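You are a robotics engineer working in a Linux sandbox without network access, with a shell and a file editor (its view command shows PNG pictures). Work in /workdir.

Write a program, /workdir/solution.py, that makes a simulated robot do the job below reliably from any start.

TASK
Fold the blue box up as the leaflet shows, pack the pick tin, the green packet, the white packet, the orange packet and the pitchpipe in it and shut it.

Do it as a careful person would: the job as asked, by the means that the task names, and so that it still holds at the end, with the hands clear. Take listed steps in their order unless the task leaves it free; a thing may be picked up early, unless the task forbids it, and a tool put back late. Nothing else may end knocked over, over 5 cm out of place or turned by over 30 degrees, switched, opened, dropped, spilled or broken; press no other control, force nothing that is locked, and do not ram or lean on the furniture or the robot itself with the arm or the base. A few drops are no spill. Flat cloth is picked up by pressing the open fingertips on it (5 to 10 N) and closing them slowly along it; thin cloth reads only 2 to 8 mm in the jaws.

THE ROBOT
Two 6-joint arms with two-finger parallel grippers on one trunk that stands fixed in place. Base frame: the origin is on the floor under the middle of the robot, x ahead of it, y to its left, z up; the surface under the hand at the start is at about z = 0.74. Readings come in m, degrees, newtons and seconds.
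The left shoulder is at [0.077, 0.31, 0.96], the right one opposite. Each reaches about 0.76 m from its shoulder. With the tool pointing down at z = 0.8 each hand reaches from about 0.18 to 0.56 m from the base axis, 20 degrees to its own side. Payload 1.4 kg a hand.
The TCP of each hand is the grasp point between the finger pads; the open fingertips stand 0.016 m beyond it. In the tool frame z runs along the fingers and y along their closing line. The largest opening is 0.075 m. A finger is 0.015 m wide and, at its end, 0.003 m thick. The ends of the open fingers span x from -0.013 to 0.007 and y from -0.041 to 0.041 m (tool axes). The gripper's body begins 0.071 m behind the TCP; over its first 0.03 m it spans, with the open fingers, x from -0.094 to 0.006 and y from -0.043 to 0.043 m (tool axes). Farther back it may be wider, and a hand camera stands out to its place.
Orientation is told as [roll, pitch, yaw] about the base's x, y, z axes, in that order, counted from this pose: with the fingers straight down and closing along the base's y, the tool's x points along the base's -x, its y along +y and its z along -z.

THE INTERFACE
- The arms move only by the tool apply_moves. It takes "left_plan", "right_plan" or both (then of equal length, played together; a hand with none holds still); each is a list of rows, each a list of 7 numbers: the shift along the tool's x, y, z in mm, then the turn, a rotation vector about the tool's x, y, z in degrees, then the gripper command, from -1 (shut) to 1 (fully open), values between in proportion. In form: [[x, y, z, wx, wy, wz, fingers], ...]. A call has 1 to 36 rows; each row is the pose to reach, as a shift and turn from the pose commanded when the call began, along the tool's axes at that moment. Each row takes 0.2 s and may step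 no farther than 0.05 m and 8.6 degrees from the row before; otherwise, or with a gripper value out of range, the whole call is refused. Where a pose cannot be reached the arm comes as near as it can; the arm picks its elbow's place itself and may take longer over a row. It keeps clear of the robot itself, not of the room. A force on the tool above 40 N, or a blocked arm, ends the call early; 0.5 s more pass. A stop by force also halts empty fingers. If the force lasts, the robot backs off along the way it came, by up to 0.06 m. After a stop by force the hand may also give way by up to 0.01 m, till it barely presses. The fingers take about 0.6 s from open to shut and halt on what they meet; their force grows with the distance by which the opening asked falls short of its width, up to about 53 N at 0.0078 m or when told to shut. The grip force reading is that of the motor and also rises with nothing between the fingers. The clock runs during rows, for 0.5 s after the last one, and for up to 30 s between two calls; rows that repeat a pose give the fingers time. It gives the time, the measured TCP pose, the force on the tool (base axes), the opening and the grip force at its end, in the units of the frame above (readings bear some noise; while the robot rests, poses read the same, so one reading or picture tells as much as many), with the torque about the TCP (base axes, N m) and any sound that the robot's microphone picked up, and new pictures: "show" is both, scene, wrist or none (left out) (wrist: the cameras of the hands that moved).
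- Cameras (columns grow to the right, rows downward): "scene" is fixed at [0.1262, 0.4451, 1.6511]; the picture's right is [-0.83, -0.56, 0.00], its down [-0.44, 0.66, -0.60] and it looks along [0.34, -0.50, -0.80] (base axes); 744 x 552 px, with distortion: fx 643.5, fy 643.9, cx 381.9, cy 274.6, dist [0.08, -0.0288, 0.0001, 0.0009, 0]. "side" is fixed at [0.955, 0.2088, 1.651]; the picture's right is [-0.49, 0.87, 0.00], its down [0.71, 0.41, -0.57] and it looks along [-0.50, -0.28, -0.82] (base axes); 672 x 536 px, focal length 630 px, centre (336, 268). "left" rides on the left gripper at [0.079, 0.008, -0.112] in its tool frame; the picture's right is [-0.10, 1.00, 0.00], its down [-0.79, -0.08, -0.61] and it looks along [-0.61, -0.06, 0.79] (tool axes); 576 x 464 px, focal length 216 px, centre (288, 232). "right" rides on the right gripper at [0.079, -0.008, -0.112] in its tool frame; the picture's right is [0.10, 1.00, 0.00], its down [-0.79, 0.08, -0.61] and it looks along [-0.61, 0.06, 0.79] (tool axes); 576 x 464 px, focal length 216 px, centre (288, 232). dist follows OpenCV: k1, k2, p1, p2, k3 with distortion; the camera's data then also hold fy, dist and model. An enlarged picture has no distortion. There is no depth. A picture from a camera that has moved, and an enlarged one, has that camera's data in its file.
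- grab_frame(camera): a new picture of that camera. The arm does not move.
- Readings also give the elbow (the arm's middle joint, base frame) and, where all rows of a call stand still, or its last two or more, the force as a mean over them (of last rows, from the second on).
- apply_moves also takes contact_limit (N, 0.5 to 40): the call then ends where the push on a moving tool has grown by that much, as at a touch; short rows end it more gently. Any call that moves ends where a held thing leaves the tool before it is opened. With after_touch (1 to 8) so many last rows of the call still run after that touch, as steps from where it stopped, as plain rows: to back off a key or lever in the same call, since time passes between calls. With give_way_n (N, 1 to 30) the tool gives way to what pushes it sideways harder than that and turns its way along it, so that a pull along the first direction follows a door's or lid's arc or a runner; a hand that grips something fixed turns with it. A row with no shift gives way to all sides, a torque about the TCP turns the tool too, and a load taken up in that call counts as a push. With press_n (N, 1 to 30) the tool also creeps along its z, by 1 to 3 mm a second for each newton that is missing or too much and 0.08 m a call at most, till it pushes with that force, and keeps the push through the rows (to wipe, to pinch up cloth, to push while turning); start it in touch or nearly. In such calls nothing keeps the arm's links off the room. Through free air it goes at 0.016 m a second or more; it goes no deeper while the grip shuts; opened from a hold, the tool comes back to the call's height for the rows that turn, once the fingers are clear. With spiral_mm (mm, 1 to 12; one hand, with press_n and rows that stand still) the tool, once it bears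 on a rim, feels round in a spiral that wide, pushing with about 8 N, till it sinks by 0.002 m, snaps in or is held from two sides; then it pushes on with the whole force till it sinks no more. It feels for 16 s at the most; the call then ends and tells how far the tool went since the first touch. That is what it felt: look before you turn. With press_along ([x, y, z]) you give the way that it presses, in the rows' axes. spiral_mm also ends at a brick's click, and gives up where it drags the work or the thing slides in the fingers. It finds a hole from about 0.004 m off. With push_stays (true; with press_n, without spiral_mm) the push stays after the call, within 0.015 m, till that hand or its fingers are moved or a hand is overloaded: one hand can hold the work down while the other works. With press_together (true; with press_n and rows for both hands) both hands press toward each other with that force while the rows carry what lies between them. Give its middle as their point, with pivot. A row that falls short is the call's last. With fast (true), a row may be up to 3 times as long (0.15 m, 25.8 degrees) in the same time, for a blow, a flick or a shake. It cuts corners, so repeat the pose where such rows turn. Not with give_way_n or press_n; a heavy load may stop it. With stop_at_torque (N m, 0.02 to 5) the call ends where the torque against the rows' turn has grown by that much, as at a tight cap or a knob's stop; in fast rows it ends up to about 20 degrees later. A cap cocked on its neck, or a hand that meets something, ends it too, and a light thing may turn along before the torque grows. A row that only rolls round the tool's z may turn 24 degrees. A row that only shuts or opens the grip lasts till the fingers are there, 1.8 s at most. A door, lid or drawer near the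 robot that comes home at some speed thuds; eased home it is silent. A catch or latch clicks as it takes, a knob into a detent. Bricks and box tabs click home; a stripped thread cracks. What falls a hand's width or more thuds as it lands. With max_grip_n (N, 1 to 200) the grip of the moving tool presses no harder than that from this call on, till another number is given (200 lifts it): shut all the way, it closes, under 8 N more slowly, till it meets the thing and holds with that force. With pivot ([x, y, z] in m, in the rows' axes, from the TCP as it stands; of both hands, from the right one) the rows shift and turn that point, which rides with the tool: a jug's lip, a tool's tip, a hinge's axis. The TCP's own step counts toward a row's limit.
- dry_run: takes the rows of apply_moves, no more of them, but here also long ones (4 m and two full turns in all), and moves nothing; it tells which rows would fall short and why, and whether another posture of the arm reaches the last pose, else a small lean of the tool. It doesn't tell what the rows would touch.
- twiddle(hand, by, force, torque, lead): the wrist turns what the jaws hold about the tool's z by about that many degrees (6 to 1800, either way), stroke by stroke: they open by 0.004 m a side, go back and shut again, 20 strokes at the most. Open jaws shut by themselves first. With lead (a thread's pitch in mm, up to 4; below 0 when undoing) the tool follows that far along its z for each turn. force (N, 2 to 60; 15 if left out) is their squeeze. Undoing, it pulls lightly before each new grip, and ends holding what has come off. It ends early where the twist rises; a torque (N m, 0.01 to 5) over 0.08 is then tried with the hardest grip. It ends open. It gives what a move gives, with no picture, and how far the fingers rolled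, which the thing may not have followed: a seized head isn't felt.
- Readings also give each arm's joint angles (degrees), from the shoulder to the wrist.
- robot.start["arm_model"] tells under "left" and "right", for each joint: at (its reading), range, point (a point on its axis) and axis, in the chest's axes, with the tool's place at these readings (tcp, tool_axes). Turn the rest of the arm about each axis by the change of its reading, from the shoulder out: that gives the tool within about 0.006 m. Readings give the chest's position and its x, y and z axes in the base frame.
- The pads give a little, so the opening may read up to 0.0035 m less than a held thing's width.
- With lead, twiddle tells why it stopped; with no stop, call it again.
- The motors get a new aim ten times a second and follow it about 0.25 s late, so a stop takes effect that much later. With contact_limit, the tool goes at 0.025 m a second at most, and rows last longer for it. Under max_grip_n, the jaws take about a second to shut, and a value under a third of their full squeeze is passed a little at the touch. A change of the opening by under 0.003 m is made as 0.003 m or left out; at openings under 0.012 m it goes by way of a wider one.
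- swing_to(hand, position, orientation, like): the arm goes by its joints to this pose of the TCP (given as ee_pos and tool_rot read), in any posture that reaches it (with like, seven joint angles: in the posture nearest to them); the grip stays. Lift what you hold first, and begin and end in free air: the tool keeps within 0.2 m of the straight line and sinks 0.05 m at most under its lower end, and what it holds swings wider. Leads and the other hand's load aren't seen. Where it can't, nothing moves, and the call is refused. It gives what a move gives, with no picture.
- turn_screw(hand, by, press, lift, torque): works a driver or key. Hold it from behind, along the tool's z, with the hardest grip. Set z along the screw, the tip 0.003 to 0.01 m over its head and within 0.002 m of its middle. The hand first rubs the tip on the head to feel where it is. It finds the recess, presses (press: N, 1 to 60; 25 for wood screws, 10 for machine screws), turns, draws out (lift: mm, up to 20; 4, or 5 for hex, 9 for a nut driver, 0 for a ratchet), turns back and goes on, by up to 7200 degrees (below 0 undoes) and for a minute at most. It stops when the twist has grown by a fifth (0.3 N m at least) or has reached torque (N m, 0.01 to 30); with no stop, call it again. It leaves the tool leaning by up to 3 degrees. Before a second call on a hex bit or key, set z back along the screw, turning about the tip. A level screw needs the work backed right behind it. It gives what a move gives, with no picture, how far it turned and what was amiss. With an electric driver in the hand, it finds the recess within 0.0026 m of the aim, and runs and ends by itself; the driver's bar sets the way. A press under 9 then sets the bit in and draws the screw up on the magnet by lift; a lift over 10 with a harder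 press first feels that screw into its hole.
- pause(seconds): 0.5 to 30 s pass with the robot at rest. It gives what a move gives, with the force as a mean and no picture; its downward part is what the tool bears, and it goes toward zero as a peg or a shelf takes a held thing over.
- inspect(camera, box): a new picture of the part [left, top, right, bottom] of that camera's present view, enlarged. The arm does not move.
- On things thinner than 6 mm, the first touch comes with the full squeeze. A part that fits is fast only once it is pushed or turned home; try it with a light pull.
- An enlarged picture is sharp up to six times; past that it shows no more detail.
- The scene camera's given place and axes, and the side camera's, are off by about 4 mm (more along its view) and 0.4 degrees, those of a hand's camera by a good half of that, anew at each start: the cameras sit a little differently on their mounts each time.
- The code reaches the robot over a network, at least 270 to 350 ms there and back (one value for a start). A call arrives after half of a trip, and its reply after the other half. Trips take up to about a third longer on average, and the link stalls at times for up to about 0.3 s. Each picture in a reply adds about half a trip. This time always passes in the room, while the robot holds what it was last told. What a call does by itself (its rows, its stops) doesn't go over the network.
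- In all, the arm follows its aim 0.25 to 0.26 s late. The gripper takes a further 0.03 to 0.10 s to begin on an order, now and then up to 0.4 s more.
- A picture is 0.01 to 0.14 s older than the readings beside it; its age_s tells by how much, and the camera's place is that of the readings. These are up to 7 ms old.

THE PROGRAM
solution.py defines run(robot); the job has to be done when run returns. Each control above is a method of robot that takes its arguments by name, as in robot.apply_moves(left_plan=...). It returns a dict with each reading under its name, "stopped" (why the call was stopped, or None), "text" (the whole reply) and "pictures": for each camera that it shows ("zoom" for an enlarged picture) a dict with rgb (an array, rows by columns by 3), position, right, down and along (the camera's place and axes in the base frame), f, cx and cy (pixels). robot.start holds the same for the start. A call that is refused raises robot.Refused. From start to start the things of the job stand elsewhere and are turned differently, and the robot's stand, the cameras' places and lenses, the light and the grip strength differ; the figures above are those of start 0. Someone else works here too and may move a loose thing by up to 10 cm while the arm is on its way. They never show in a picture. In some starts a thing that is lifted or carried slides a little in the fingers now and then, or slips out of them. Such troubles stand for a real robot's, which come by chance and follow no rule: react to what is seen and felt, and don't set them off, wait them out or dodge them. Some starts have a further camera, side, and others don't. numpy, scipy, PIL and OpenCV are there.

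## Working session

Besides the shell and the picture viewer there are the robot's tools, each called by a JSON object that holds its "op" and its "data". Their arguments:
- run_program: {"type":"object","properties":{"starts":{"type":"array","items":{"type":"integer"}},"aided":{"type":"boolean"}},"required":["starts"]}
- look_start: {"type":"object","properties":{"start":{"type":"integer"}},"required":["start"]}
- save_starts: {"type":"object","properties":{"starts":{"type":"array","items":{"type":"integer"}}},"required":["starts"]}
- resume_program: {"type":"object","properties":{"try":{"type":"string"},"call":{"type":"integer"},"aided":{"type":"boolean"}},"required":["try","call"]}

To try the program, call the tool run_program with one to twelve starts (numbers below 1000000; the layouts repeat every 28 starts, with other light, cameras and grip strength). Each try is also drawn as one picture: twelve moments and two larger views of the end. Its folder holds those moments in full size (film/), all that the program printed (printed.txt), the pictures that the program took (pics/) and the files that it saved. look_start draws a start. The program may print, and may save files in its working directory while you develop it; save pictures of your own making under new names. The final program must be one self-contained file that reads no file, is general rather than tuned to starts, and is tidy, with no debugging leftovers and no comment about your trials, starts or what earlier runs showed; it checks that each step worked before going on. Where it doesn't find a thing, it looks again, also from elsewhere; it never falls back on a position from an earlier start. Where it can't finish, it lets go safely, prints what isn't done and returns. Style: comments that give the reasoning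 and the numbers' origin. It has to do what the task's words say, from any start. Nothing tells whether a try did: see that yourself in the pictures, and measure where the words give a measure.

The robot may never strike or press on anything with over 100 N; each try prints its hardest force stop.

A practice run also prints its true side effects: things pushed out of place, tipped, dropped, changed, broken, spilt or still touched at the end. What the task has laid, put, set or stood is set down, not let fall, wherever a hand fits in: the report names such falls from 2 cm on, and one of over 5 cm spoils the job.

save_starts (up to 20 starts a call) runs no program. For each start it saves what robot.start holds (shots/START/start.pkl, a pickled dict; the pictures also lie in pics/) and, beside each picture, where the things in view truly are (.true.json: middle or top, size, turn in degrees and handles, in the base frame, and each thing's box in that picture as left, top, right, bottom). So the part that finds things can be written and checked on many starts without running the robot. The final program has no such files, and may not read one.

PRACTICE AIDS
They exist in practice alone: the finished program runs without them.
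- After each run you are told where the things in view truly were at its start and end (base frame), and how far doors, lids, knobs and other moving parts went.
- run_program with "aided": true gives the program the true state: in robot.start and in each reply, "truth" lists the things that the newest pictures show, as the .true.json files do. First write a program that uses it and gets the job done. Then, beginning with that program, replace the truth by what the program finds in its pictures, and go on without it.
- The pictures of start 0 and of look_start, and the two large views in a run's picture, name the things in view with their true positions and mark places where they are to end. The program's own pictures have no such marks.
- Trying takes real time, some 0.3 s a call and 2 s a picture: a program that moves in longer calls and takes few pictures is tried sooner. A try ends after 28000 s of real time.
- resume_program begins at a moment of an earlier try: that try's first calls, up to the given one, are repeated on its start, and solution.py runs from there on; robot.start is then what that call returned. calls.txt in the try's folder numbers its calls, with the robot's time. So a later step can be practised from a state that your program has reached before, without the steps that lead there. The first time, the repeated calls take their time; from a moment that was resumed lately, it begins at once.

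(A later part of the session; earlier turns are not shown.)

{"op": "run_program", "data": {"starts": [0,2,5,8,11,12,14,16], "aided": true}}

```text
start 0: the program ran to its end; ended at 662 s after 331 calls; force stops 0; side effects: none; picture: runs/085_start0/film.png
truly, at the start (base frame, m): blue box middle [0.43, -0.06, 0.741], turned -85.0 degrees; pick tin middle [0.619, 0.153, 0.748], turned -83.0 degrees; blue box inside top [0.432, -0.06, 0.743], turned -85.0 degrees; green packet middle [0.54, 0.152, 0.749], turned 97.0 degrees; white packet middle [0.37, 0.199, 0.748], turned 78.0 degrees; orange packet middle [0.446, -0.323, 0.75], turned 163.0 degrees; pitchpipe middle [0.589, -0.294, 0.748], turned -115.0 degrees; hand brush middle [0.405, 0.385, 0.889], turned -88.0 degrees; blue box right front ear middle [0.344, -0.178, 0.741], turned to -0.0 degrees (shut 90.0, open 0.0); blue box wall top middle [0.309, -0.071, 0.741], turned to -0.0 degrees (shut 90.0, open 0.0); blue box inner wall middle [0.282, -0.074, 0.741], turned to 0.0 degrees (shut 90.0, open 0.0); blue box front wall middle [0.336, -0.069, 0.741], turned to -0.0 degrees (shut 90.0, open 0.0); blue box right side middle [0.441, -0.169, 0.741], turned to 0.0 degrees (shut 90.0, open 0.0); sponge middle [0.402, 0.675, 0.866]; blue box left front ear middle [0.323, 0.041, 0.741], turned to -0.0 degrees (shut 90.0, open 0.0); blue box left side middle [0.42, 0.05, 0.741], turned to 0.0 degrees (shut 90.0, open 0.0)
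truly, at the end (base frame, m): blue box middle [0.339, -0.083, 0.741], turned -92.0 degrees; pick tin middle [0.379, -0.049, 0.751], turned -92.0 degrees; blue box inside top [0.34, -0.083, 0.743], turned -92.0 degrees; green packet middle [0.321, -0.034, 0.752], turned 177.0 degrees; white packet middle [0.318, -0.082, 0.751], turned -3.0 degrees; orange packet middle [0.312, -0.13, 0.753], turned 178.0 degrees; pitchpipe middle [0.374, -0.124, 0.751], turned -115.0 degrees; hand brush middle [0.405, 0.385, 0.889], turned -88.0 degrees; blue box right lid wing middle [0.339, -0.164, 0.771], turned to 93.9 degrees (shut 90.0, open 0.0); blue box right side middle [0.335, -0.17, 0.765], turned to 89.8 degrees (shut 90.0, open 0.0); blue box right front ear middle [0.268, -0.138, 0.765], turned to 89.6 degrees (shut 90.0, open 0.0); blue box wall top middle [0.27, -0.081, 0.788], turned to 91.2 degrees (shut 90.0, open 0.0); blue box lid middle [0.346, -0.084, 0.788], turned to 92.7 degrees (shut 90.0, open 0.0); blue box lid flap middle [0.278, -0.081, 0.769], turned to 86.9 degrees (shut 90.0, open 0.0); blue box front wall middle [0.267, -0.08, 0.765], turned to 89.4 degrees (shut 90.0, open 0.0); blue box inner wall middle [0.274, -0.081, 0.765], turned to 87.9 degrees (shut 90.0, open 0.0)
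truly, parts that move: blue box right front ear turns from 90 (shut) to 0 (open) degrees: -0 at the start, -36.8 to 155 on the way, 89.6 at the end; blue box wall top turns from 90 (shut) to 0 (open) degrees: -0 at the start, -0 to 96.3 on the way, 91.2 at the end; blue box inner wall turns from 90 (shut) to 0 (open) degrees: 0 at the start, 0 to 111 on the way, 87.9 at the end; blue box front wall turns from 90 (shut) to 0 (open) degrees: -0 at the start, -0 to 90.5 on the way, 89.4 at the end; blue box right side turns from 90 (shut) to 0 (open) degrees: 0 at the start, 0 to 149 on the way, 89.8 at the end; blue box left front ear turns from 90 (shut) to 0 (open) degrees: -0 at the start, -31 to 159.2 on the way, 89.6 at the end; blue box left side turns from 90 (shut) to 0 (open) degrees: 0 at the start, 0 to 147.6 on the way, 89.4 at the end; blue box left back ear turns from 90 (shut) to 0 (open) degrees: 0 at the start, -30.9 to 160.2 on the way, 89.4 at the end
done

start 2: the program ran to its end; ended at 841 s after 468 calls; force stops 3, the hardest at 40 N; side effects: none; picture: runs/085_start2/film.png
truly, at the start (base frame, m): blue box middle [0.457, -0.178, 0.741], turned -120.0 degrees; pick tin middle [0.551, -0.007, 0.748], turned -179.0 degrees; blue box inside top [0.458, -0.179, 0.743], turned -120.0 degrees; green packet middle [0.338, 0.058, 0.749], turned 90.0 degrees; white packet middle [0.659, 0.038, 0.748], turned -165.0 degrees; orange packet middle [0.352, -0.345, 0.75], turned -32.0 degrees; pitchpipe middle [0.517, -0.411, 0.748], turned 57.0 degrees; blue box right front ear middle [0.317, -0.224, 0.741], turned to -0.0 degrees (shut 90.0, open 0.0); blue box right side middle [0.401, -0.273, 0.741], turned to 0.0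 degrees (shut 90.0, open 0.0); blue box front wall middle [0.375, -0.13, 0.741], turned to -0.0 degrees (shut 90.0, open 0.0); blue box wall top middle [0.352, -0.116, 0.741], turned to -0.0 degrees (shut 90.0, open 0.0); blue box right back ear middle [0.483, -0.321, 0.741], turned to 0.0 degrees (shut 90.0, open 0.0); blue box inner wall middle [0.329, -0.103, 0.741], turned to 0.0 degrees (shut 90.0, open 0.0); blue box left front ear middle [0.429, -0.034, 0.741], turned to -0.0 degrees (shut 90.0, open 0.0); blue box back wall middle [0.539, -0.227, 0.741], turned to -0.0 degrees (shut 90.0, open 0.0); hand brush middle [0.455, 0.335, 0.889], turned -88.0 degrees
truly, at the end (base frame, m): blue box middle [0.364, -0.119, 0.741], turned -94.0 degrees; pick tin middle [0.412, -0.083, 0.751], turned 87.0 degrees; blue box inside top [0.365, -0.119, 0.743], turned -94.0 degrees; green packet middle [0.341, -0.071, 0.752], turned -6.0 degrees; white packet middle [0.345, -0.114, 0.751], turned 175.0 degrees; orange packet middle [0.335, -0.167, 0.753], turned -5.0 degrees; pitchpipe middle [0.394, -0.166, 0.751], turned 55.0 degrees; hand brush middle [0.455, 0.335, 0.889], turned -88.0 degrees; blue box right front ear middle [0.291, -0.172, 0.765], turned to 89.6 degrees (shut 90.0, open 0.0); blue box right lid wing middle [0.362, -0.201, 0.77], turned to 92.6 degrees (shut 90.0, open 0.0); blue box right side middle [0.358, -0.206, 0.765], turned to 89.7 degrees (shut 90.0, open 0.0); blue box wall top middle [0.295, -0.114, 0.788], turned to 93.9 degrees (shut 90.0, open 0.0); blue box lid flap middle [0.304, -0.115, 0.767], turned to 86.1 degrees (shut 90.0, open 0.0); blue box lid middle [0.371, -0.12, 0.787], turned to 93.5 degrees (shut 90.0, open 0.0);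 blue box front wall middle [0.292, -0.114, 0.765], turned to 89.4 degrees (shut 90.0, open 0.0); blue box inner wall middle [0.299, -0.115, 0.765], turned to 85.2 degrees (shut 90.0, open 0.0)
truly, parts that move: blue box right front ear turns from 90 (shut) to 0 (open) degrees: -0 at the start, -31.8 to 159.5 on the way, 89.6 at the end; blue box right side turns from 90 (shut) to 0 (open) degrees: 0 at the start, -0.1 to 147.7 on the way, 89.7 at the end; blue box front wall turns from 90 (shut) to 0 (open) degrees: -0 at the start, -0 to 90.5 on the way, 89.4 at the end; blue box wall top turns from 90 (shut) to 0 (open) degrees: -0 at the start, -0 to 96.5 on the way, 93.9 at the end; blue box right back ear turns from 90 (shut) to 0 (open) degrees: 0 at the start, -31.7 to 163.9 on the way, 89.4 at the end; blue box inner wall turns from 90 (shut) to 0 (open) degrees: 0 at the start, 0 to 109.4 on the way, 85.2 at the end; blue box left front ear turns from 90 (shut) to 0 (open) degrees: -0 at the start, -40.6 to 161.4 on the way, 89.6 at the end; blue box back wall turns from 90 (shut) to 0 (open) degrees: -0 at the start, -0.1 to 90.5 on the way, 87.4 at the end
done

start 5: the program ran to its end; ended at 507 s after 266 calls; force stops 4, the hardest at 46 N; side effects: none; picture: runs/085_start5/film.png
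truly, at the start (base frame, m): blue box middle [0.445, -0.033, 0.741], turned -89.0 degrees; pick tin middle [0.483, 0.184, 0.748], turned -4.0 degrees; blue box inside top [0.447, -0.033, 0.743], turned -89.0 degrees; green packet middle [0.613, 0.202, 0.749], turned -117.0 degrees; white packet middle [0.4, 0.199, 0.748], turned -169.0 degrees; orange packet middle [0.45, -0.349, 0.75], turned -139.0 degrees; pitchpipe middle [0.604, -0.327, 0.748], turned 1.0 degrees; hand brush middle [0.405, 0.385, 0.889], turned -88.0 degrees; blue box right front ear middle [0.35, -0.145, 0.741], turned to -0.0 degrees (shut 90.0, open 0.0); sponge middle [0.402, 0.675, 0.866]; blue box inner wall middle [0.296, -0.037, 0.741], turned to 0.0 degrees (shut 90.0, open 0.0); blue box wall top middle [0.323, -0.036, 0.741], turned to -0.0 degrees (shut 90.0, open 0.0); blue box front wall middle [0.35, -0.035, 0.741], turned to -0.0 degrees (shut 90.0, open 0.0); blue box right side middle [0.448, -0.143, 0.741], turned to 0.0 degrees (shut 90.0, open 0.0); sanding block middle [0.485, 0.675, 0.865], turned -84.0 degrees; maple blank middle [0.574, 0.57, 0.862], turned -90.0 degrees
truly, at the end (base frame, m): blue box middle [0.433, -0.081, 0.741], turned -90.0 degrees; pick tin middle [0.483, 0.184, 0.748], turned -4.0 degrees; blue box inside top [0.434, -0.081, 0.743], turned -90.0 degrees; green packet middle [0.613, 0.202, 0.749], turned -117.0 degrees; white packet middle [0.4, 0.199, 0.748], turned -169.0 degrees; orange packet middle [0.45, -0.349, 0.75], turned -139.0 degrees; pitchpipe middle [0.604, -0.327, 0.748], turned 1.0 degrees; blue box inner wall middle [0.339, -0.081, 0.804], turned to 39.3 degrees (shut 90.0, open 0.0); blue box left back ear middle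 [0.501, -0.019, 0.767], turned to 89.6 degrees (shut 90.0, open 0.0); blue box right front ear middle [0.357, -0.15, 0.773], turned to 73.5 degrees (shut 90.0, open 0.0); blue box wall top middle [0.329, -0.081, 0.78], turned to 29.7 degrees (shut 90.0, open 0.0); blue box left side middle [0.432, 0.007, 0.765], turned to 85.2 degrees (shut 90.0, open 0.0); blue box front wall middle [0.345, -0.081, 0.759], turned to 48.5 degrees (shut 90.0, open 0.0); blue box left front ear middle [0.363, -0.022, 0.767], turned to 87.0 degrees (shut 90.0, open 0.0); blue box right side middle [0.433, -0.176, 0.764], turned to 69.1 degrees (shut 90.0, open 0.0); blue box right back ear middle [0.501, -0.151, 0.773], turned to 90.7 degrees (shut 90.0, open 0.0)
truly, parts that move: blue box right front ear turns from 90 (shut) to 0 (open) degrees: -0 at the start, -32.5 to 160.1 on the way, 73.5 at the end; blue box inner wall turns from 90 (shut) to 0 (open) degrees: 0 at the start, 0 to 85.6 on the way, 39.3 at the end; blue box wall top turns from 90 (shut) to 0 (open) degrees: -0 at the start, -0 to 86.4 on the way, 29.7 at the end; blue box front wall turns from 90 (shut) to 0 (open) degrees: -0 at the start, -0 to 87.1 on the way, 48.5 at the end; blue box right side turns from 90 (shut) to 0 (open) degrees: 0 at the start, -0.1 to 147.9 on the way, 69.1 at the end; blue box left front ear turns from 90 (shut) to 0 (open) degrees: -0 at the start, -37.1 to 160.9 on the way, 87 at the end; blue box left side turns from 90 (shut) to 0 (open) degrees: 0 at the start, -0.1 to 149.1 on the way, 85.2 at the end; blue box left back ear turns from 90 (shut) to 0 (open) degrees: 0 at the start, -37 to 159.3 on the way, 89.6 at the end
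NOT DONE build_front: could not lock the front wall

start 8: the program ran to its end; ended at 835 s after 451 calls; force stops 0; side effects: none; picture: runs/085_start8/film.png
truly, at the start (base frame, m): blue box middle [0.445, -0.22, 0.741], turned -75.0 degrees; pick tin middle [0.447, -0.022, 0.748], turned -144.0 degrees; blue box inside top [0.446, -0.22, 0.743], turned -75.0 degrees; green packet middle [0.557, 0.037, 0.749], turned 130.0 degrees; white packet middle [0.331, 0.101, 0.748], turned -179.0 degrees; orange packet middle [0.3, -0.411, 0.75], turned -69.0 degrees; pitchpipe middle [0.588, -0.419, 0.748], turned 169.0 degrees; hand brush middle [0.405, 0.285, 0.889], turned -88.0 degrees; sponge middle [0.402, 0.575, 0.866]; blue box inner wall middle [0.301, -0.259, 0.741], turned to 0.0 degrees (shut 90.0, open 0.0); blue box wall top middle [0.327, -0.252, 0.741], turned to -0.0 degrees (shut 90.0, open 0.0); blue box front wall middle [0.353, -0.245, 0.741], turned to -0.0 degrees (shut 90.0, open 0.0); blue box right front ear middle [0.379, -0.352, 0.741], turned to -0.0 degrees (shut 90.0, open 0.0); sanding block middle [0.485, 0.575, 0.865], turned -84.0 degrees; blue box left front ear middle [0.322, -0.139, 0.741], turned to -0.0 degrees (shut 90.0, open 0.0); blue box right side middle [0.474, -0.327, 0.741], turned to 0.0 degrees (shut 90.0, open 0.0)
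truly, at the end (base frame, m): blue box middle [0.338, -0.137, 0.741], turned -96.0 degrees; pick tin middle [0.382, -0.105, 0.751], turned -100.0 degrees; blue box inside top [0.339, -0.137, 0.743], turned -96.0 degrees; green packet middle [0.323, -0.083, 0.752], turned 174.0 degrees; white packet middle [0.314, 0.126, 0.748], turned -164.0 degrees; orange packet middle [0.309, -0.184, 0.753], turned -4.0 degrees; pitchpipe middle [0.367, -0.181, 0.751], turned 164.0 degrees; blue box right back ear middle [0.4, -0.204, 0.765], turned to 88.4 degrees (shut 90.0, open 0.0); blue box wall top middle [0.27, -0.129, 0.788], turned to 92.8 degrees (shut 90.0, open 0.0); blue box left back ear middle [0.412, -0.084, 0.765], turned to 90.8 degrees (shut 90.0, open 0.0); blue box right side middle [0.328, -0.223, 0.765], turned to 89.6 degrees (shut 90.0, open 0.0); blue box back wall middle [0.432, -0.147, 0.746], turned to 11.0 degrees (shut 90.0, open 0.0); blue box left side middle [0.347, -0.05, 0.765], turned to 89.5 degrees (shut 90.0, open 0.0); blue box inner wall middle [0.273, -0.13, 0.765], turned to 86.4 degrees (shut 90.0, open 0.0); blue box front wall middle [0.266, -0.129, 0.765], turned to 89.4 degrees (shut 90.0, open 0.0); blue box right front ear middle [0.263, -0.186, 0.765], turned to 89.6 degrees (shut 90.0, open 0.0)
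truly, parts that move: blue box inner wall turns from 90 (shut) to 0 (open) degrees: 0 at the start, 0 to 110.5 on the way, 86.4 at the end; blue box wall top turns from 90 (shut) to 0 (open) degrees: -0 at the start, -0 to 96.4 on the way, 92.8 at the end; blue box front wall turns from 90 (shut) to 0 (open) degrees: -0 at the start, -0 to 90.5 on the way, 89.4 at the end; blue box right front ear turns from 90 (shut) to 0 (open) degrees: -0 at the start, -32.2 to 154.3 on the way, 89.6 at the end; blue box left front ear turns from 90 (shut) to 0 (open) degrees: -0 at the start, -33.8 to 158.7 on the way, 89.6 at the end; blue box right side turns from 90 (shut) to 0 (open) degrees: 0 at the start, 0 to 147.8 on the way, 89.6 at the end; blue box left side turns from 90 (shut) to 0 (open) degrees: 0 at the start, -0.1 to 148.6 on the way, 89.5 at the end; blue box left back ear turns from 90 (shut) to 0 (open) degrees: 0 at the start, -33.7 to 162.2 on the way, 90.8 at the end
NOT DONE pack: could not pack all five things

start 11: the program ran to its end; ended at 930 s after 436 calls; force stops 0; side effects: none; picture: runs/085_start11/film.png
truly, at the start (base frame, m): blue box middle [0.414, -0.181, 0.741], turned -69.0 degrees; pick tin middle [0.624, 0.051, 0.748], turned -172.0 degrees; blue box inside top [0.415, -0.18, 0.743], turned -69.0 degrees; green packet middle [0.371, 0.124, 0.749], turned 178.0 degrees; white packet middle [0.463, 0.113, 0.748], turned 70.0 degrees; orange packet middle [0.404, -0.422, 0.75], turned -158.0 degrees; pitchpipe middle [0.541, -0.381, 0.748], turned 156.0 degrees; hand brush middle [0.405, 0.335, 0.889], turned -88.0 degrees; blue box wall top middle [0.3, -0.225, 0.741], turned to -0.0 degrees (shut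 90.0, open 0.0); blue box front wall middle [0.325, -0.215, 0.741], turned to -0.0 degrees (shut 90.0, open 0.0); blue box inner wall middle [0.275, -0.235, 0.741], turned to 0.0 degrees (shut 90.0, open 0.0); blue box right front ear middle [0.363, -0.319, 0.741], turned to -0.0 degrees (shut 90.0, open 0.0); blue box left front ear middle [0.283, -0.114, 0.741], turned to -0.0 degrees (shut 90.0, open 0.0); blue box right side middle [0.454, -0.283, 0.741], turned to 0.0 degrees (shut 90.0, open 0.0); sponge middle [0.402, 0.625, 0.866]; blue box left side middle [0.374, -0.078, 0.741], turned to 0.0 degrees (shut 90.0, open 0.0)
truly, at the end (base frame, m): blue box middle [0.371, -0.114, 0.741], turned -94.0 degrees; pick tin middle [0.413, -0.078, 0.751], turned 88.0 degrees; blue box inside top [0.373, -0.114, 0.743], turned -94.0 degrees; green packet middle [0.35, -0.062, 0.752], turned 178.0 degrees; white packet middle [0.349, -0.112, 0.751], turned -4.0 degrees; orange packet middle [0.339, -0.162, 0.753], turned 175.0 degrees; pitchpipe middle [0.402, -0.157, 0.751], turned 153.0 degrees; blue box left front ear middle [0.307, -0.051, 0.765], turned to 89.6 degrees (shut 90.0, open 0.0); blue box wall top middle [0.302, -0.109, 0.788], turned to 90.8 degrees (shut 90.0, open 0.0); blue box right front ear middle [0.299, -0.166, 0.765], turned to 89.6 degrees (shut 90.0, open 0.0); blue box front wall middle [0.299, -0.109, 0.765], turned to 89.4 degrees (shut 90.0, open 0.0); blue box inner wall middle [0.306, -0.109, 0.765], turned to 88.4 degrees (shut 90.0, open 0.0); blue box left side middle [0.377, -0.027, 0.765], turned to 89.3 degrees (shut 90.0, open 0.0); blue box lid flap middle [0.452, -0.119, 0.92], turned to 52.6 degrees (shut 90.0, open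 0.0); blue box right side middle [0.365, -0.2, 0.765], turned to 89.6 degrees (shut 90.0, open 0.0); blue box left lid wing middle [0.458, -0.04, 0.845], turned to 97.3 degrees (shut 90.0, open 0.0)
truly, parts that move: blue box wall top turns from 90 (shut) to 0 (open) degrees: -0 at the start, -0 to 95.9 on the way, 90.8 at the end; blue box front wall turns from 90 (shut) to 0 (open) degrees: -0 at the start, -0 to 90.5 on the way, 89.4 at the end; blue box inner wall turns from 90 (shut) to 0 (open) degrees: 0 at the start, 0 to 110.2 on the way, 88.4 at the end; blue box right front ear turns from 90 (shut) to 0 (open) degrees: -0 at the start, -30.4 to 156.4 on the way, 89.6 at the end; blue box left front ear turns from 90 (shut) to 0 (open) degrees: -0 at the start, -31.9 to 158.3 on the way, 89.6 at the end; blue box right side turns from 90 (shut) to 0 (open) degrees: 0 at the start, 0 to 147.4 on the way, 89.6 at the end; blue box left side turns from 90 (shut) to 0 (open) degrees: 0 at the start, -0.1 to 147.8 on the way, 89.3 at the end; blue box left back ear turns from 90 (shut) to 0 (open) degrees: 0 at the start, -31.8 to 157.1 on the way, 88.9 at the end
NOT DONE shut: the box is not to be seen as it should be

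start 12: the program ran to its end; ended at 929 s after 578 calls; force stops 1, the hardest at 40 N; side effects: none; picture: runs/085_start12/film.png
truly, at the start (base frame, m): blue box middle [0.497, -0.065, 0.741], turned 103.0 degrees; pick tin middle [0.325, 0.131, 0.748], turned -163.0 degrees; blue box inside top [0.495, -0.065, 0.743], turned 103.0 degrees; green packet middle [0.389, 0.194, 0.749], turned 178.0 degrees; white packet middle [0.561, 0.166, 0.748], turned 45.0 degrees; orange packet middle [0.541, -0.273, 0.75], turned 169.0 degrees; pitchpipe middle [0.301, -0.283, 0.748], turned -106.0 degrees; hand brush middle [0.405, 0.385, 0.889], turned -88.0 degrees; sponge middle [0.402, 0.675, 0.866]; blue box left lid wing middle [0.336, -0.204, 0.741], turned to 0.0 degrees (shut 90.0, open 0.0); blue box left back ear middle [0.429, -0.193, 0.741], turned to 0.0 degrees (shut 90.0, open 0.0); blue box lid middle [0.316, -0.106, 0.741], turned to 0.0 degrees (shut 90.0, open 0.0); sanding block middle [0.485, 0.675, 0.865], turned -84.0 degrees; blue box back wall middle [0.404, -0.086, 0.741], turned to -0.0 degrees (shut 90.0, open 0.0); blue box lid flap middle [0.233, -0.125, 0.741], turned to -0.0 degrees (shut 90.0, open 0.0); maple blank middle [0.574, 0.57, 0.862], turned -90.0 degrees
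truly, at the end (base frame, m): blue box inside top [0.356, -0.081, 0.743], turned -92.0 degrees; hand brush middle [0.405, 0.385, 0.889], turned -88.0 degrees; blue box right lid wing middle [0.355, -0.163, 0.772], turned to 91.3 degrees (shut 90.0, open 0.0); blue box right side middle [0.351, -0.168, 0.765], turned to 89.5 degrees (shut 90.0, open 0.0); blue box wall top middle [0.286, -0.079, 0.788], turned to 92.3 degrees (shut 90.0, open 0.0); blue box lid middle [0.361, -0.082, 0.79], turned to 91.7 degrees (shut 90.0, open 0.0); blue box lid flap middle [0.294, -0.079, 0.772], turned to 87.7 degrees (shut 90.0, open 0.0); blue box front wall middle [0.282, -0.079, 0.765], turned to 89.4 degrees (shut 90.0, open 0.0); blue box inner wall middle [0.289, -0.079, 0.765], turned to 86.9 degrees (shut 90.0, open 0.0); sponge middle [0.402, 0.675, 0.866]; blue box back wall middle [0.427, -0.084, 0.765], turned to 87.2 degrees (shut 90.0, open 0.0); sanding block middle [0.485, 0.675, 0.865], turned -84.0 degrees; blue box left lid wing middle [0.361, -0.002, 0.772], turned to 97.2 degrees (shut 90.0, open 0.0); maple blank middle [0.574, 0.57, 0.862], turned -90.0 degrees; blue box left side middle [0.357, 0.005, 0.765], turned to 89.5 degrees (shut 90.0, open 0.0); black test lead middle [0.675, 0.49, 0.855]
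truly, parts that move: blue box left lid wing turns from 90 (shut) to 0 (open) degrees: 0 at the start, 0 to 172 on the way, 97.2 at the end; blue box left back ear turns from 90 (shut) to 0 (open) degrees: 0 at the start, -31.2 to 158.3 on the way, 88.2 at the end; blue box lid turns from 90 (shut) to 0 (open) degrees: 0 at the start, -1.3 to 91.7 on the way, 91.7 at the end; blue box back wall turns from 90 (shut) to 0 (open) degrees: -0 at the start, -0.5 to 90.5 on the way, 87.2 at the end; blue box lid flap turns from 90 (shut) to 0 (open) degrees: -0 at the start, -0 to 125.9 on the way, 87.7 at the end; blue box left side turns from 90 (shut) to 0 (open) degrees: 0 at the start, -0.1 to 147.6 on the way, 89.5 at the end; blue box right lid wing turns from 90 (shut) to 0 (open) degrees: 0 at the start, 0 to 161.3 on the way, 91.3 at the end; blue box right back ear turns from 90 (shut) to 0 (open) degrees: 0 at the start, -27.2 to 162.1 on the way, 89.4 at the end
done

start 14: the program ran to its end; ended at 844 s after 498 calls; force stops 0; side effects: none; picture: runs/085_start14/film.png
truly, at the start (base frame, m): blue box middle [0.358, -0.112, 0.741], turned -93.0 degrees; pick tin middle [0.248, 0.092, 0.748], turned 151.0 degrees; blue box inside top [0.36, -0.112, 0.743], turned -93.0 degrees; green packet middle [0.358, 0.139, 0.749], turned -30.0 degrees; white packet middle [0.453, 0.061, 0.748], turned 152.0 degrees; orange packet middle [0.415, -0.332, 0.75], turned 127.0 degrees; pitchpipe middle [0.535, -0.394, 0.748], turned 1.0 degrees; blue box left front ear middle [0.267, 0.004, 0.741], turned to -0.0 degrees (shut 90.0, open 0.0); blue box left side middle [0.364, -0.002, 0.741], turned to 0.0 degrees (shut 90.0, open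 0.0); blue box front wall middle [0.263, -0.106, 0.741], turned to -0.0 degrees (shut 90.0, open 0.0); blue box wall top middle [0.236, -0.105, 0.741], turned to -0.0 degrees (shut 90.0, open 0.0); blue box inner wall middle [0.21, -0.104, 0.741], turned to -0.0 degrees (shut 90.0, open 0.0); blue box right front ear middle [0.255, -0.216, 0.741], turned to -0.0 degrees (shut 90.0, open 0.0); blue box left back ear middle [0.459, -0.007, 0.741], turned to 0.0 degrees (shut 90.0, open 0.0); blue box right side middle [0.352, -0.222, 0.741], turned to 0.0 degrees (shut 90.0, open 0.0); hand brush middle [0.355, 0.335, 0.889], turned -88.0 degrees
truly, at the end (base frame, m): blue box inside top [0.346, -0.108, 0.743], turned -91.0 degrees; hand brush middle [0.355, 0.335, 0.889], turned -88.0 degrees; blue box right lid wing middle [0.348, -0.19, 0.771], turned to 89.6 degrees (shut 90.0, open 0.0); blue box right side middle [0.343, -0.195, 0.765], turned to 89.2 degrees (shut 90.0, open 0.0); blue box wall top middle [0.276, -0.107, 0.789], turned to 89.6 degrees (shut 90.0, open 0.0); sponge middle [0.352, 0.625, 0.866]; blue box lid middle [0.351, -0.108, 0.789], turned to 92.5 degrees (shut 90.0, open 0.0); blue box lid flap middle [0.284, -0.107, 0.77], turned to 87.0 degrees (shut 90.0, open 0.0); blue box front wall middle [0.272, -0.107, 0.765], turned to 89.4 degrees (shut 90.0, open 0.0); sanding block middle [0.435, 0.625, 0.865], turned -84.0 degrees; blue box left front ear middle [0.276, -0.049, 0.765], turned to 89.6 degrees (shut 90.0, open 0.0); blue box back wall middle [0.417, -0.108, 0.765], turned to 87.3 degrees (shut 90.0, open 0.0); maple blank middle [0.524, 0.52, 0.862], turned -90.0 degrees; blue box left lid wing middle [0.349, -0.027, 0.771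], turned to 94.7 degrees (shut 90.0, open 0.0); blue box left side middle [0.345, -0.021, 0.765], turned to 89.2 degrees (shut 90.0, open 0.0); black test lead middle [0.625, 0.44, 0.855]
truly, parts that move: blue box left front ear turns from 90 (shut) to 0 (open) degrees: -0 at the start, -38.3 to 161.1 on the way, 89.6 at the end; blue box left side turns from 90 (shut) to 0 (open) degrees: 0 at the start, -0.1 to 149.4 on the way, 89.2 at the end; blue box front wall turns from 90 (shut) to 0 (open) degrees: -0 at the start, -0 to 90.6 on the way, 89.4 at the end; blue box wall top turns from 90 (shut) to 0 (open) degrees: -0 at the start, -0 to 92.2 on the way, 89.6 at the end; blue box inner wall turns from 90 (shut) to 0 (open) degrees: -0 at the start, -0 to 110.1 on the way, 89.6 at the end; blue box right front ear turns from 90 (shut) to 0 (open) degrees: -0 at the start, -28 to 159.1 on the way, 89.6 at the end; blue box left back ear turns from 90 (shut) to 0 (open) degrees: 0 at the start, -38.2 to 159.4 on the way, 89.4 at the end; blue box right side turns from 90 (shut) to 0 (open) degrees: 0 at the start, -0.1 to 146.9 on the way, 89.2 at the end
done

start 16: the program ran to its end; ended at 748 s after 449 calls; force stops 0; side effects: none; picture: runs/085_start16/film.png
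truly, at the start (base frame, m): blue box middle [0.396, -0.053, 0.741], turned -96.0 degrees; pick tin middle [0.464, 0.185, 0.748], turned 114.0 degrees; blue box inside top [0.398, -0.053, 0.743], turned -96.0 degrees; green packet middle [0.336, 0.166, 0.749], turned -149.0 degrees; white packet middle [0.566, 0.153, 0.748], turned -135.0 degrees; orange packet middle [0.436, -0.359, 0.75], turned -164.0 degrees; pitchpipe middle [0.469, -0.288, 0.748], turned -82.0 degrees; hand brush middle [0.405, 0.385, 0.889], turned -88.0 degrees; blue box right side middle [0.386, -0.162, 0.741], turned to 0.0 degrees (shut 90.0, open 0.0); blue box right front ear middle [0.289, -0.153, 0.741], turned to -0.0 degrees (shut 90.0, open 0.0); blue box right back ear middle [0.48, -0.172, 0.741], turned to 0.0 degrees (shut 90.0, open 0.0); blue box front wall middle [0.302, -0.043, 0.741], turned to -0.0 degrees (shut 90.0, open 0.0); blue box wall top middle [0.275, -0.041, 0.741], turned to -0.0 degrees (shut 90.0, open 0.0); sponge middle [0.402, 0.675, 0.866]; blue box inner wall middle [0.249, -0.038, 0.741], turned to -0.0 degrees (shut 90.0, open 0.0); blue box back wall middle [0.491, -0.062, 0.741], turned to -0.0 degrees (shut 90.0, open 0.0)
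truly, at the end (base frame, m): blue box inside top [0.35, -0.086, 0.743], turned -93.0 degrees; hand brush middle [0.405, 0.385, 0.889], turned -88.0 degrees; blue box right lid wing middle [0.349, -0.167, 0.771], turned to 91.4 degrees (shut 90.0, open 0.0); blue box right side middle [0.344, -0.172, 0.765], turned to 89.3 degrees (shut 90.0, open 0.0); blue box wall top middle [0.28, -0.082, 0.788], turned to 91.5 degrees (shut 90.0, open 0.0); blue box lid middle [0.355, -0.086, 0.788], turned to 92.7 degrees (shut 90.0, open 0.0); blue box lid flap middle [0.288, -0.083, 0.769], turned to 86.8 degrees (shut 90.0, open 0.0); blue box front wall middle [0.276, -0.082, 0.765], turned to 89.4 degrees (shut 90.0, open 0.0); blue box inner wall middle [0.284, -0.083, 0.765], turned to 87.6 degrees (shut 90.0, open 0.0); sponge middle [0.402, 0.675, 0.866]; blue box back wall middle [0.421, -0.089, 0.765], turned to 87.3 degrees (shut 90.0, open 0.0); blue box left lid wing middle [0.356, -0.006, 0.771], turned to 95.5 degrees (shut 90.0, open 0.0); blue box left side middle [0.352, 0.001, 0.765], turned to 89.4 degrees (shut 90.0, open 0.0); sanding block middle [0.485, 0.675, 0.865], turned -84.0 degrees; maple blank middle [0.574, 0.57, 0.862], turned -90.0 degrees
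truly, parts that move: blue box right side turns from 90 (shut) to 0 (open) degrees: 0 at the start, -0.1 to 146.9 on the way, 89.3 at the end; blue box right front ear turns from 90 (shut) to 0 (open) degrees: -0 at the start, -28.3 to 160.8 on the way, 89.6 at the end; blue box right back ear turns from 90 (shut) to 0 (open) degrees: 0 at the start, -28.2 to 162 on the way, 90.7 at the end; blue box front wall turns from 90 (shut) to 0 (open) degrees: -0 at the start, -0 to 90.6 on the way, 89.4 at the end; blue box wall top turns from 90 (shut) to 0 (open) degrees: -0 at the start, -0 to 95.5 on the way, 91.5 at the end; blue box inner wall turns from 90 (shut) to 0 (open) degrees: -0 at the start, -0 to 109.9 on the way, 87.6 at the end; blue box back wall turns from 90 (shut) to 0 (open) degrees: -0 at the start, -0.1 to 87.8 on the way, 87.3 at the end; blue box left front ear turns from 90 (shut) to 0 (open) degrees: -0 at the start, -44.8 to 160.1 on the way, 89.6 at the end
done
```

```bash
cd /workdir; ls; ls runs | tail -12; wc -l src/*.py; cat tools/l3.sh tools/l2.sh tools/lg.sh; cat dev.sh b.sh
```

```text
__pycache__
b.sh
dev.sh
exp
last.sh
old
pics
runs
shots
solution.py
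src
start0
tools
v
082_start0
082_start4
083_start1
084_start1
085_start0
085_start11
085_start12
085_start14
085_start16
085_start2
085_start5
085_start8
   167 src/10_geom.py
   155 src/20_box.py
   455 src/30_vision.py
   271 src/40_hands.py
   459 src/50_place.py
   490 src/60_job.py
   118 src/90_dev.py
  2115 total
#!/bin/bash
# l3.sh run: one line per step: calls, then the main events
python3 - $1 <<'P'
import sys,re,collections
ev=[];last=None
for l in open(f'/workdir/runs/{sys.argv[1]}/log.txt',errors='ignore'):
    w=l.split()
    if not w: continue
    if l.startswith('>> END'): print(f'{w[2]}@{w[4]}:',' '.join(ev)[:330]); ev=[]
    elif l.startswith('>> Could'): ev.append('!'+re.search(r'\((.{0,28})',l)[1].split(')')[0]+'!')
    elif l.startswith('>> NOT') or l.startswith('>> CRASH'): print(' '.join(ev)[:400],l.strip()[:70]); ev=[]
    elif l.startswith('>> '):
        if 'RESYNC' not in l: ev.append('{'+l[3:30].strip()+'}')
    elif 'LOOK until' in l: ev.append('['+','.join(x for x in w[7:] if re.match(r'[a-z]+:',x) and not x.startswith(('top','inner:9','inner:10')))+']' if 'FAILED' not in l else '[FAILED]'); last=None
    elif len(w)>1 and w[1].split(':')[0] in('prise','sweep','drag','tow','lift_front','lock_front','press_wall','roll_tray','fork_flap','swing_lid','tuck_flap','press_lid','carry'):
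        k=w[1].split(':')[0]
        if k!=last: ev.append(k)
        last=k
    elif 'LOOK settle' in l: last=None
    if 'click' in l: ev.append('CLICK')
if ev: print(' '.join(ev)[:400])
P
#!/bin/bash
# l2.sh run from to [width]: compact log without travel looks
/workdir/tools/lg.sh $1 $2 $3 260 | grep -av "^[0-9]* let_go\|^[0-9]* rise:\|LOOK [^u]" | sed -E 's/the commanded pose.*//; s/\(the readings.*//; s/stopped in row/ST/; s/the force on the tool passed its limit//; s/^([0-9]+) [a-z_]*:([0-9]+)/\1:\2/; s/LOOK until:[0-9]+ [0-9]+p [0-9.]+s/L/; s/ real=.*//' | cut -c1-${4:-170}
#!/bin/bash
# lg.sh run from to : condensed log
f=/workdir/runs/$1/log.txt
if [ -z "$2" ]; then grep -a "^>>\|LOOK until\|FAILED\|stopped\|reach" $f | sed 's/LOOK until:[0-9]* //; s/ real=.*//; s/[0-9]p [0-9.]*s //' | cut -c1-170; else awk -v a=$2 -v b=$3 '{if($1+0>0)n=$1+0; if(n>=a&&n<=b)print}' $f | cut -c1-${4:-170}; fi
#!/bin/bash
# dev.sh [python settings]
cd /workdir; (echo "import os; os.environ['OMP_NUM_THREADS']=os.environ['OPENBLAS_NUM_THREADS']='1'"; cat src/[1-9]*.py; echo "$1") > solution.py; python3 -m py_compile solution.py
#!/bin/bash
cd /workdir; cat "$@" > solution.py; python3 -m py_compile solution.py
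```

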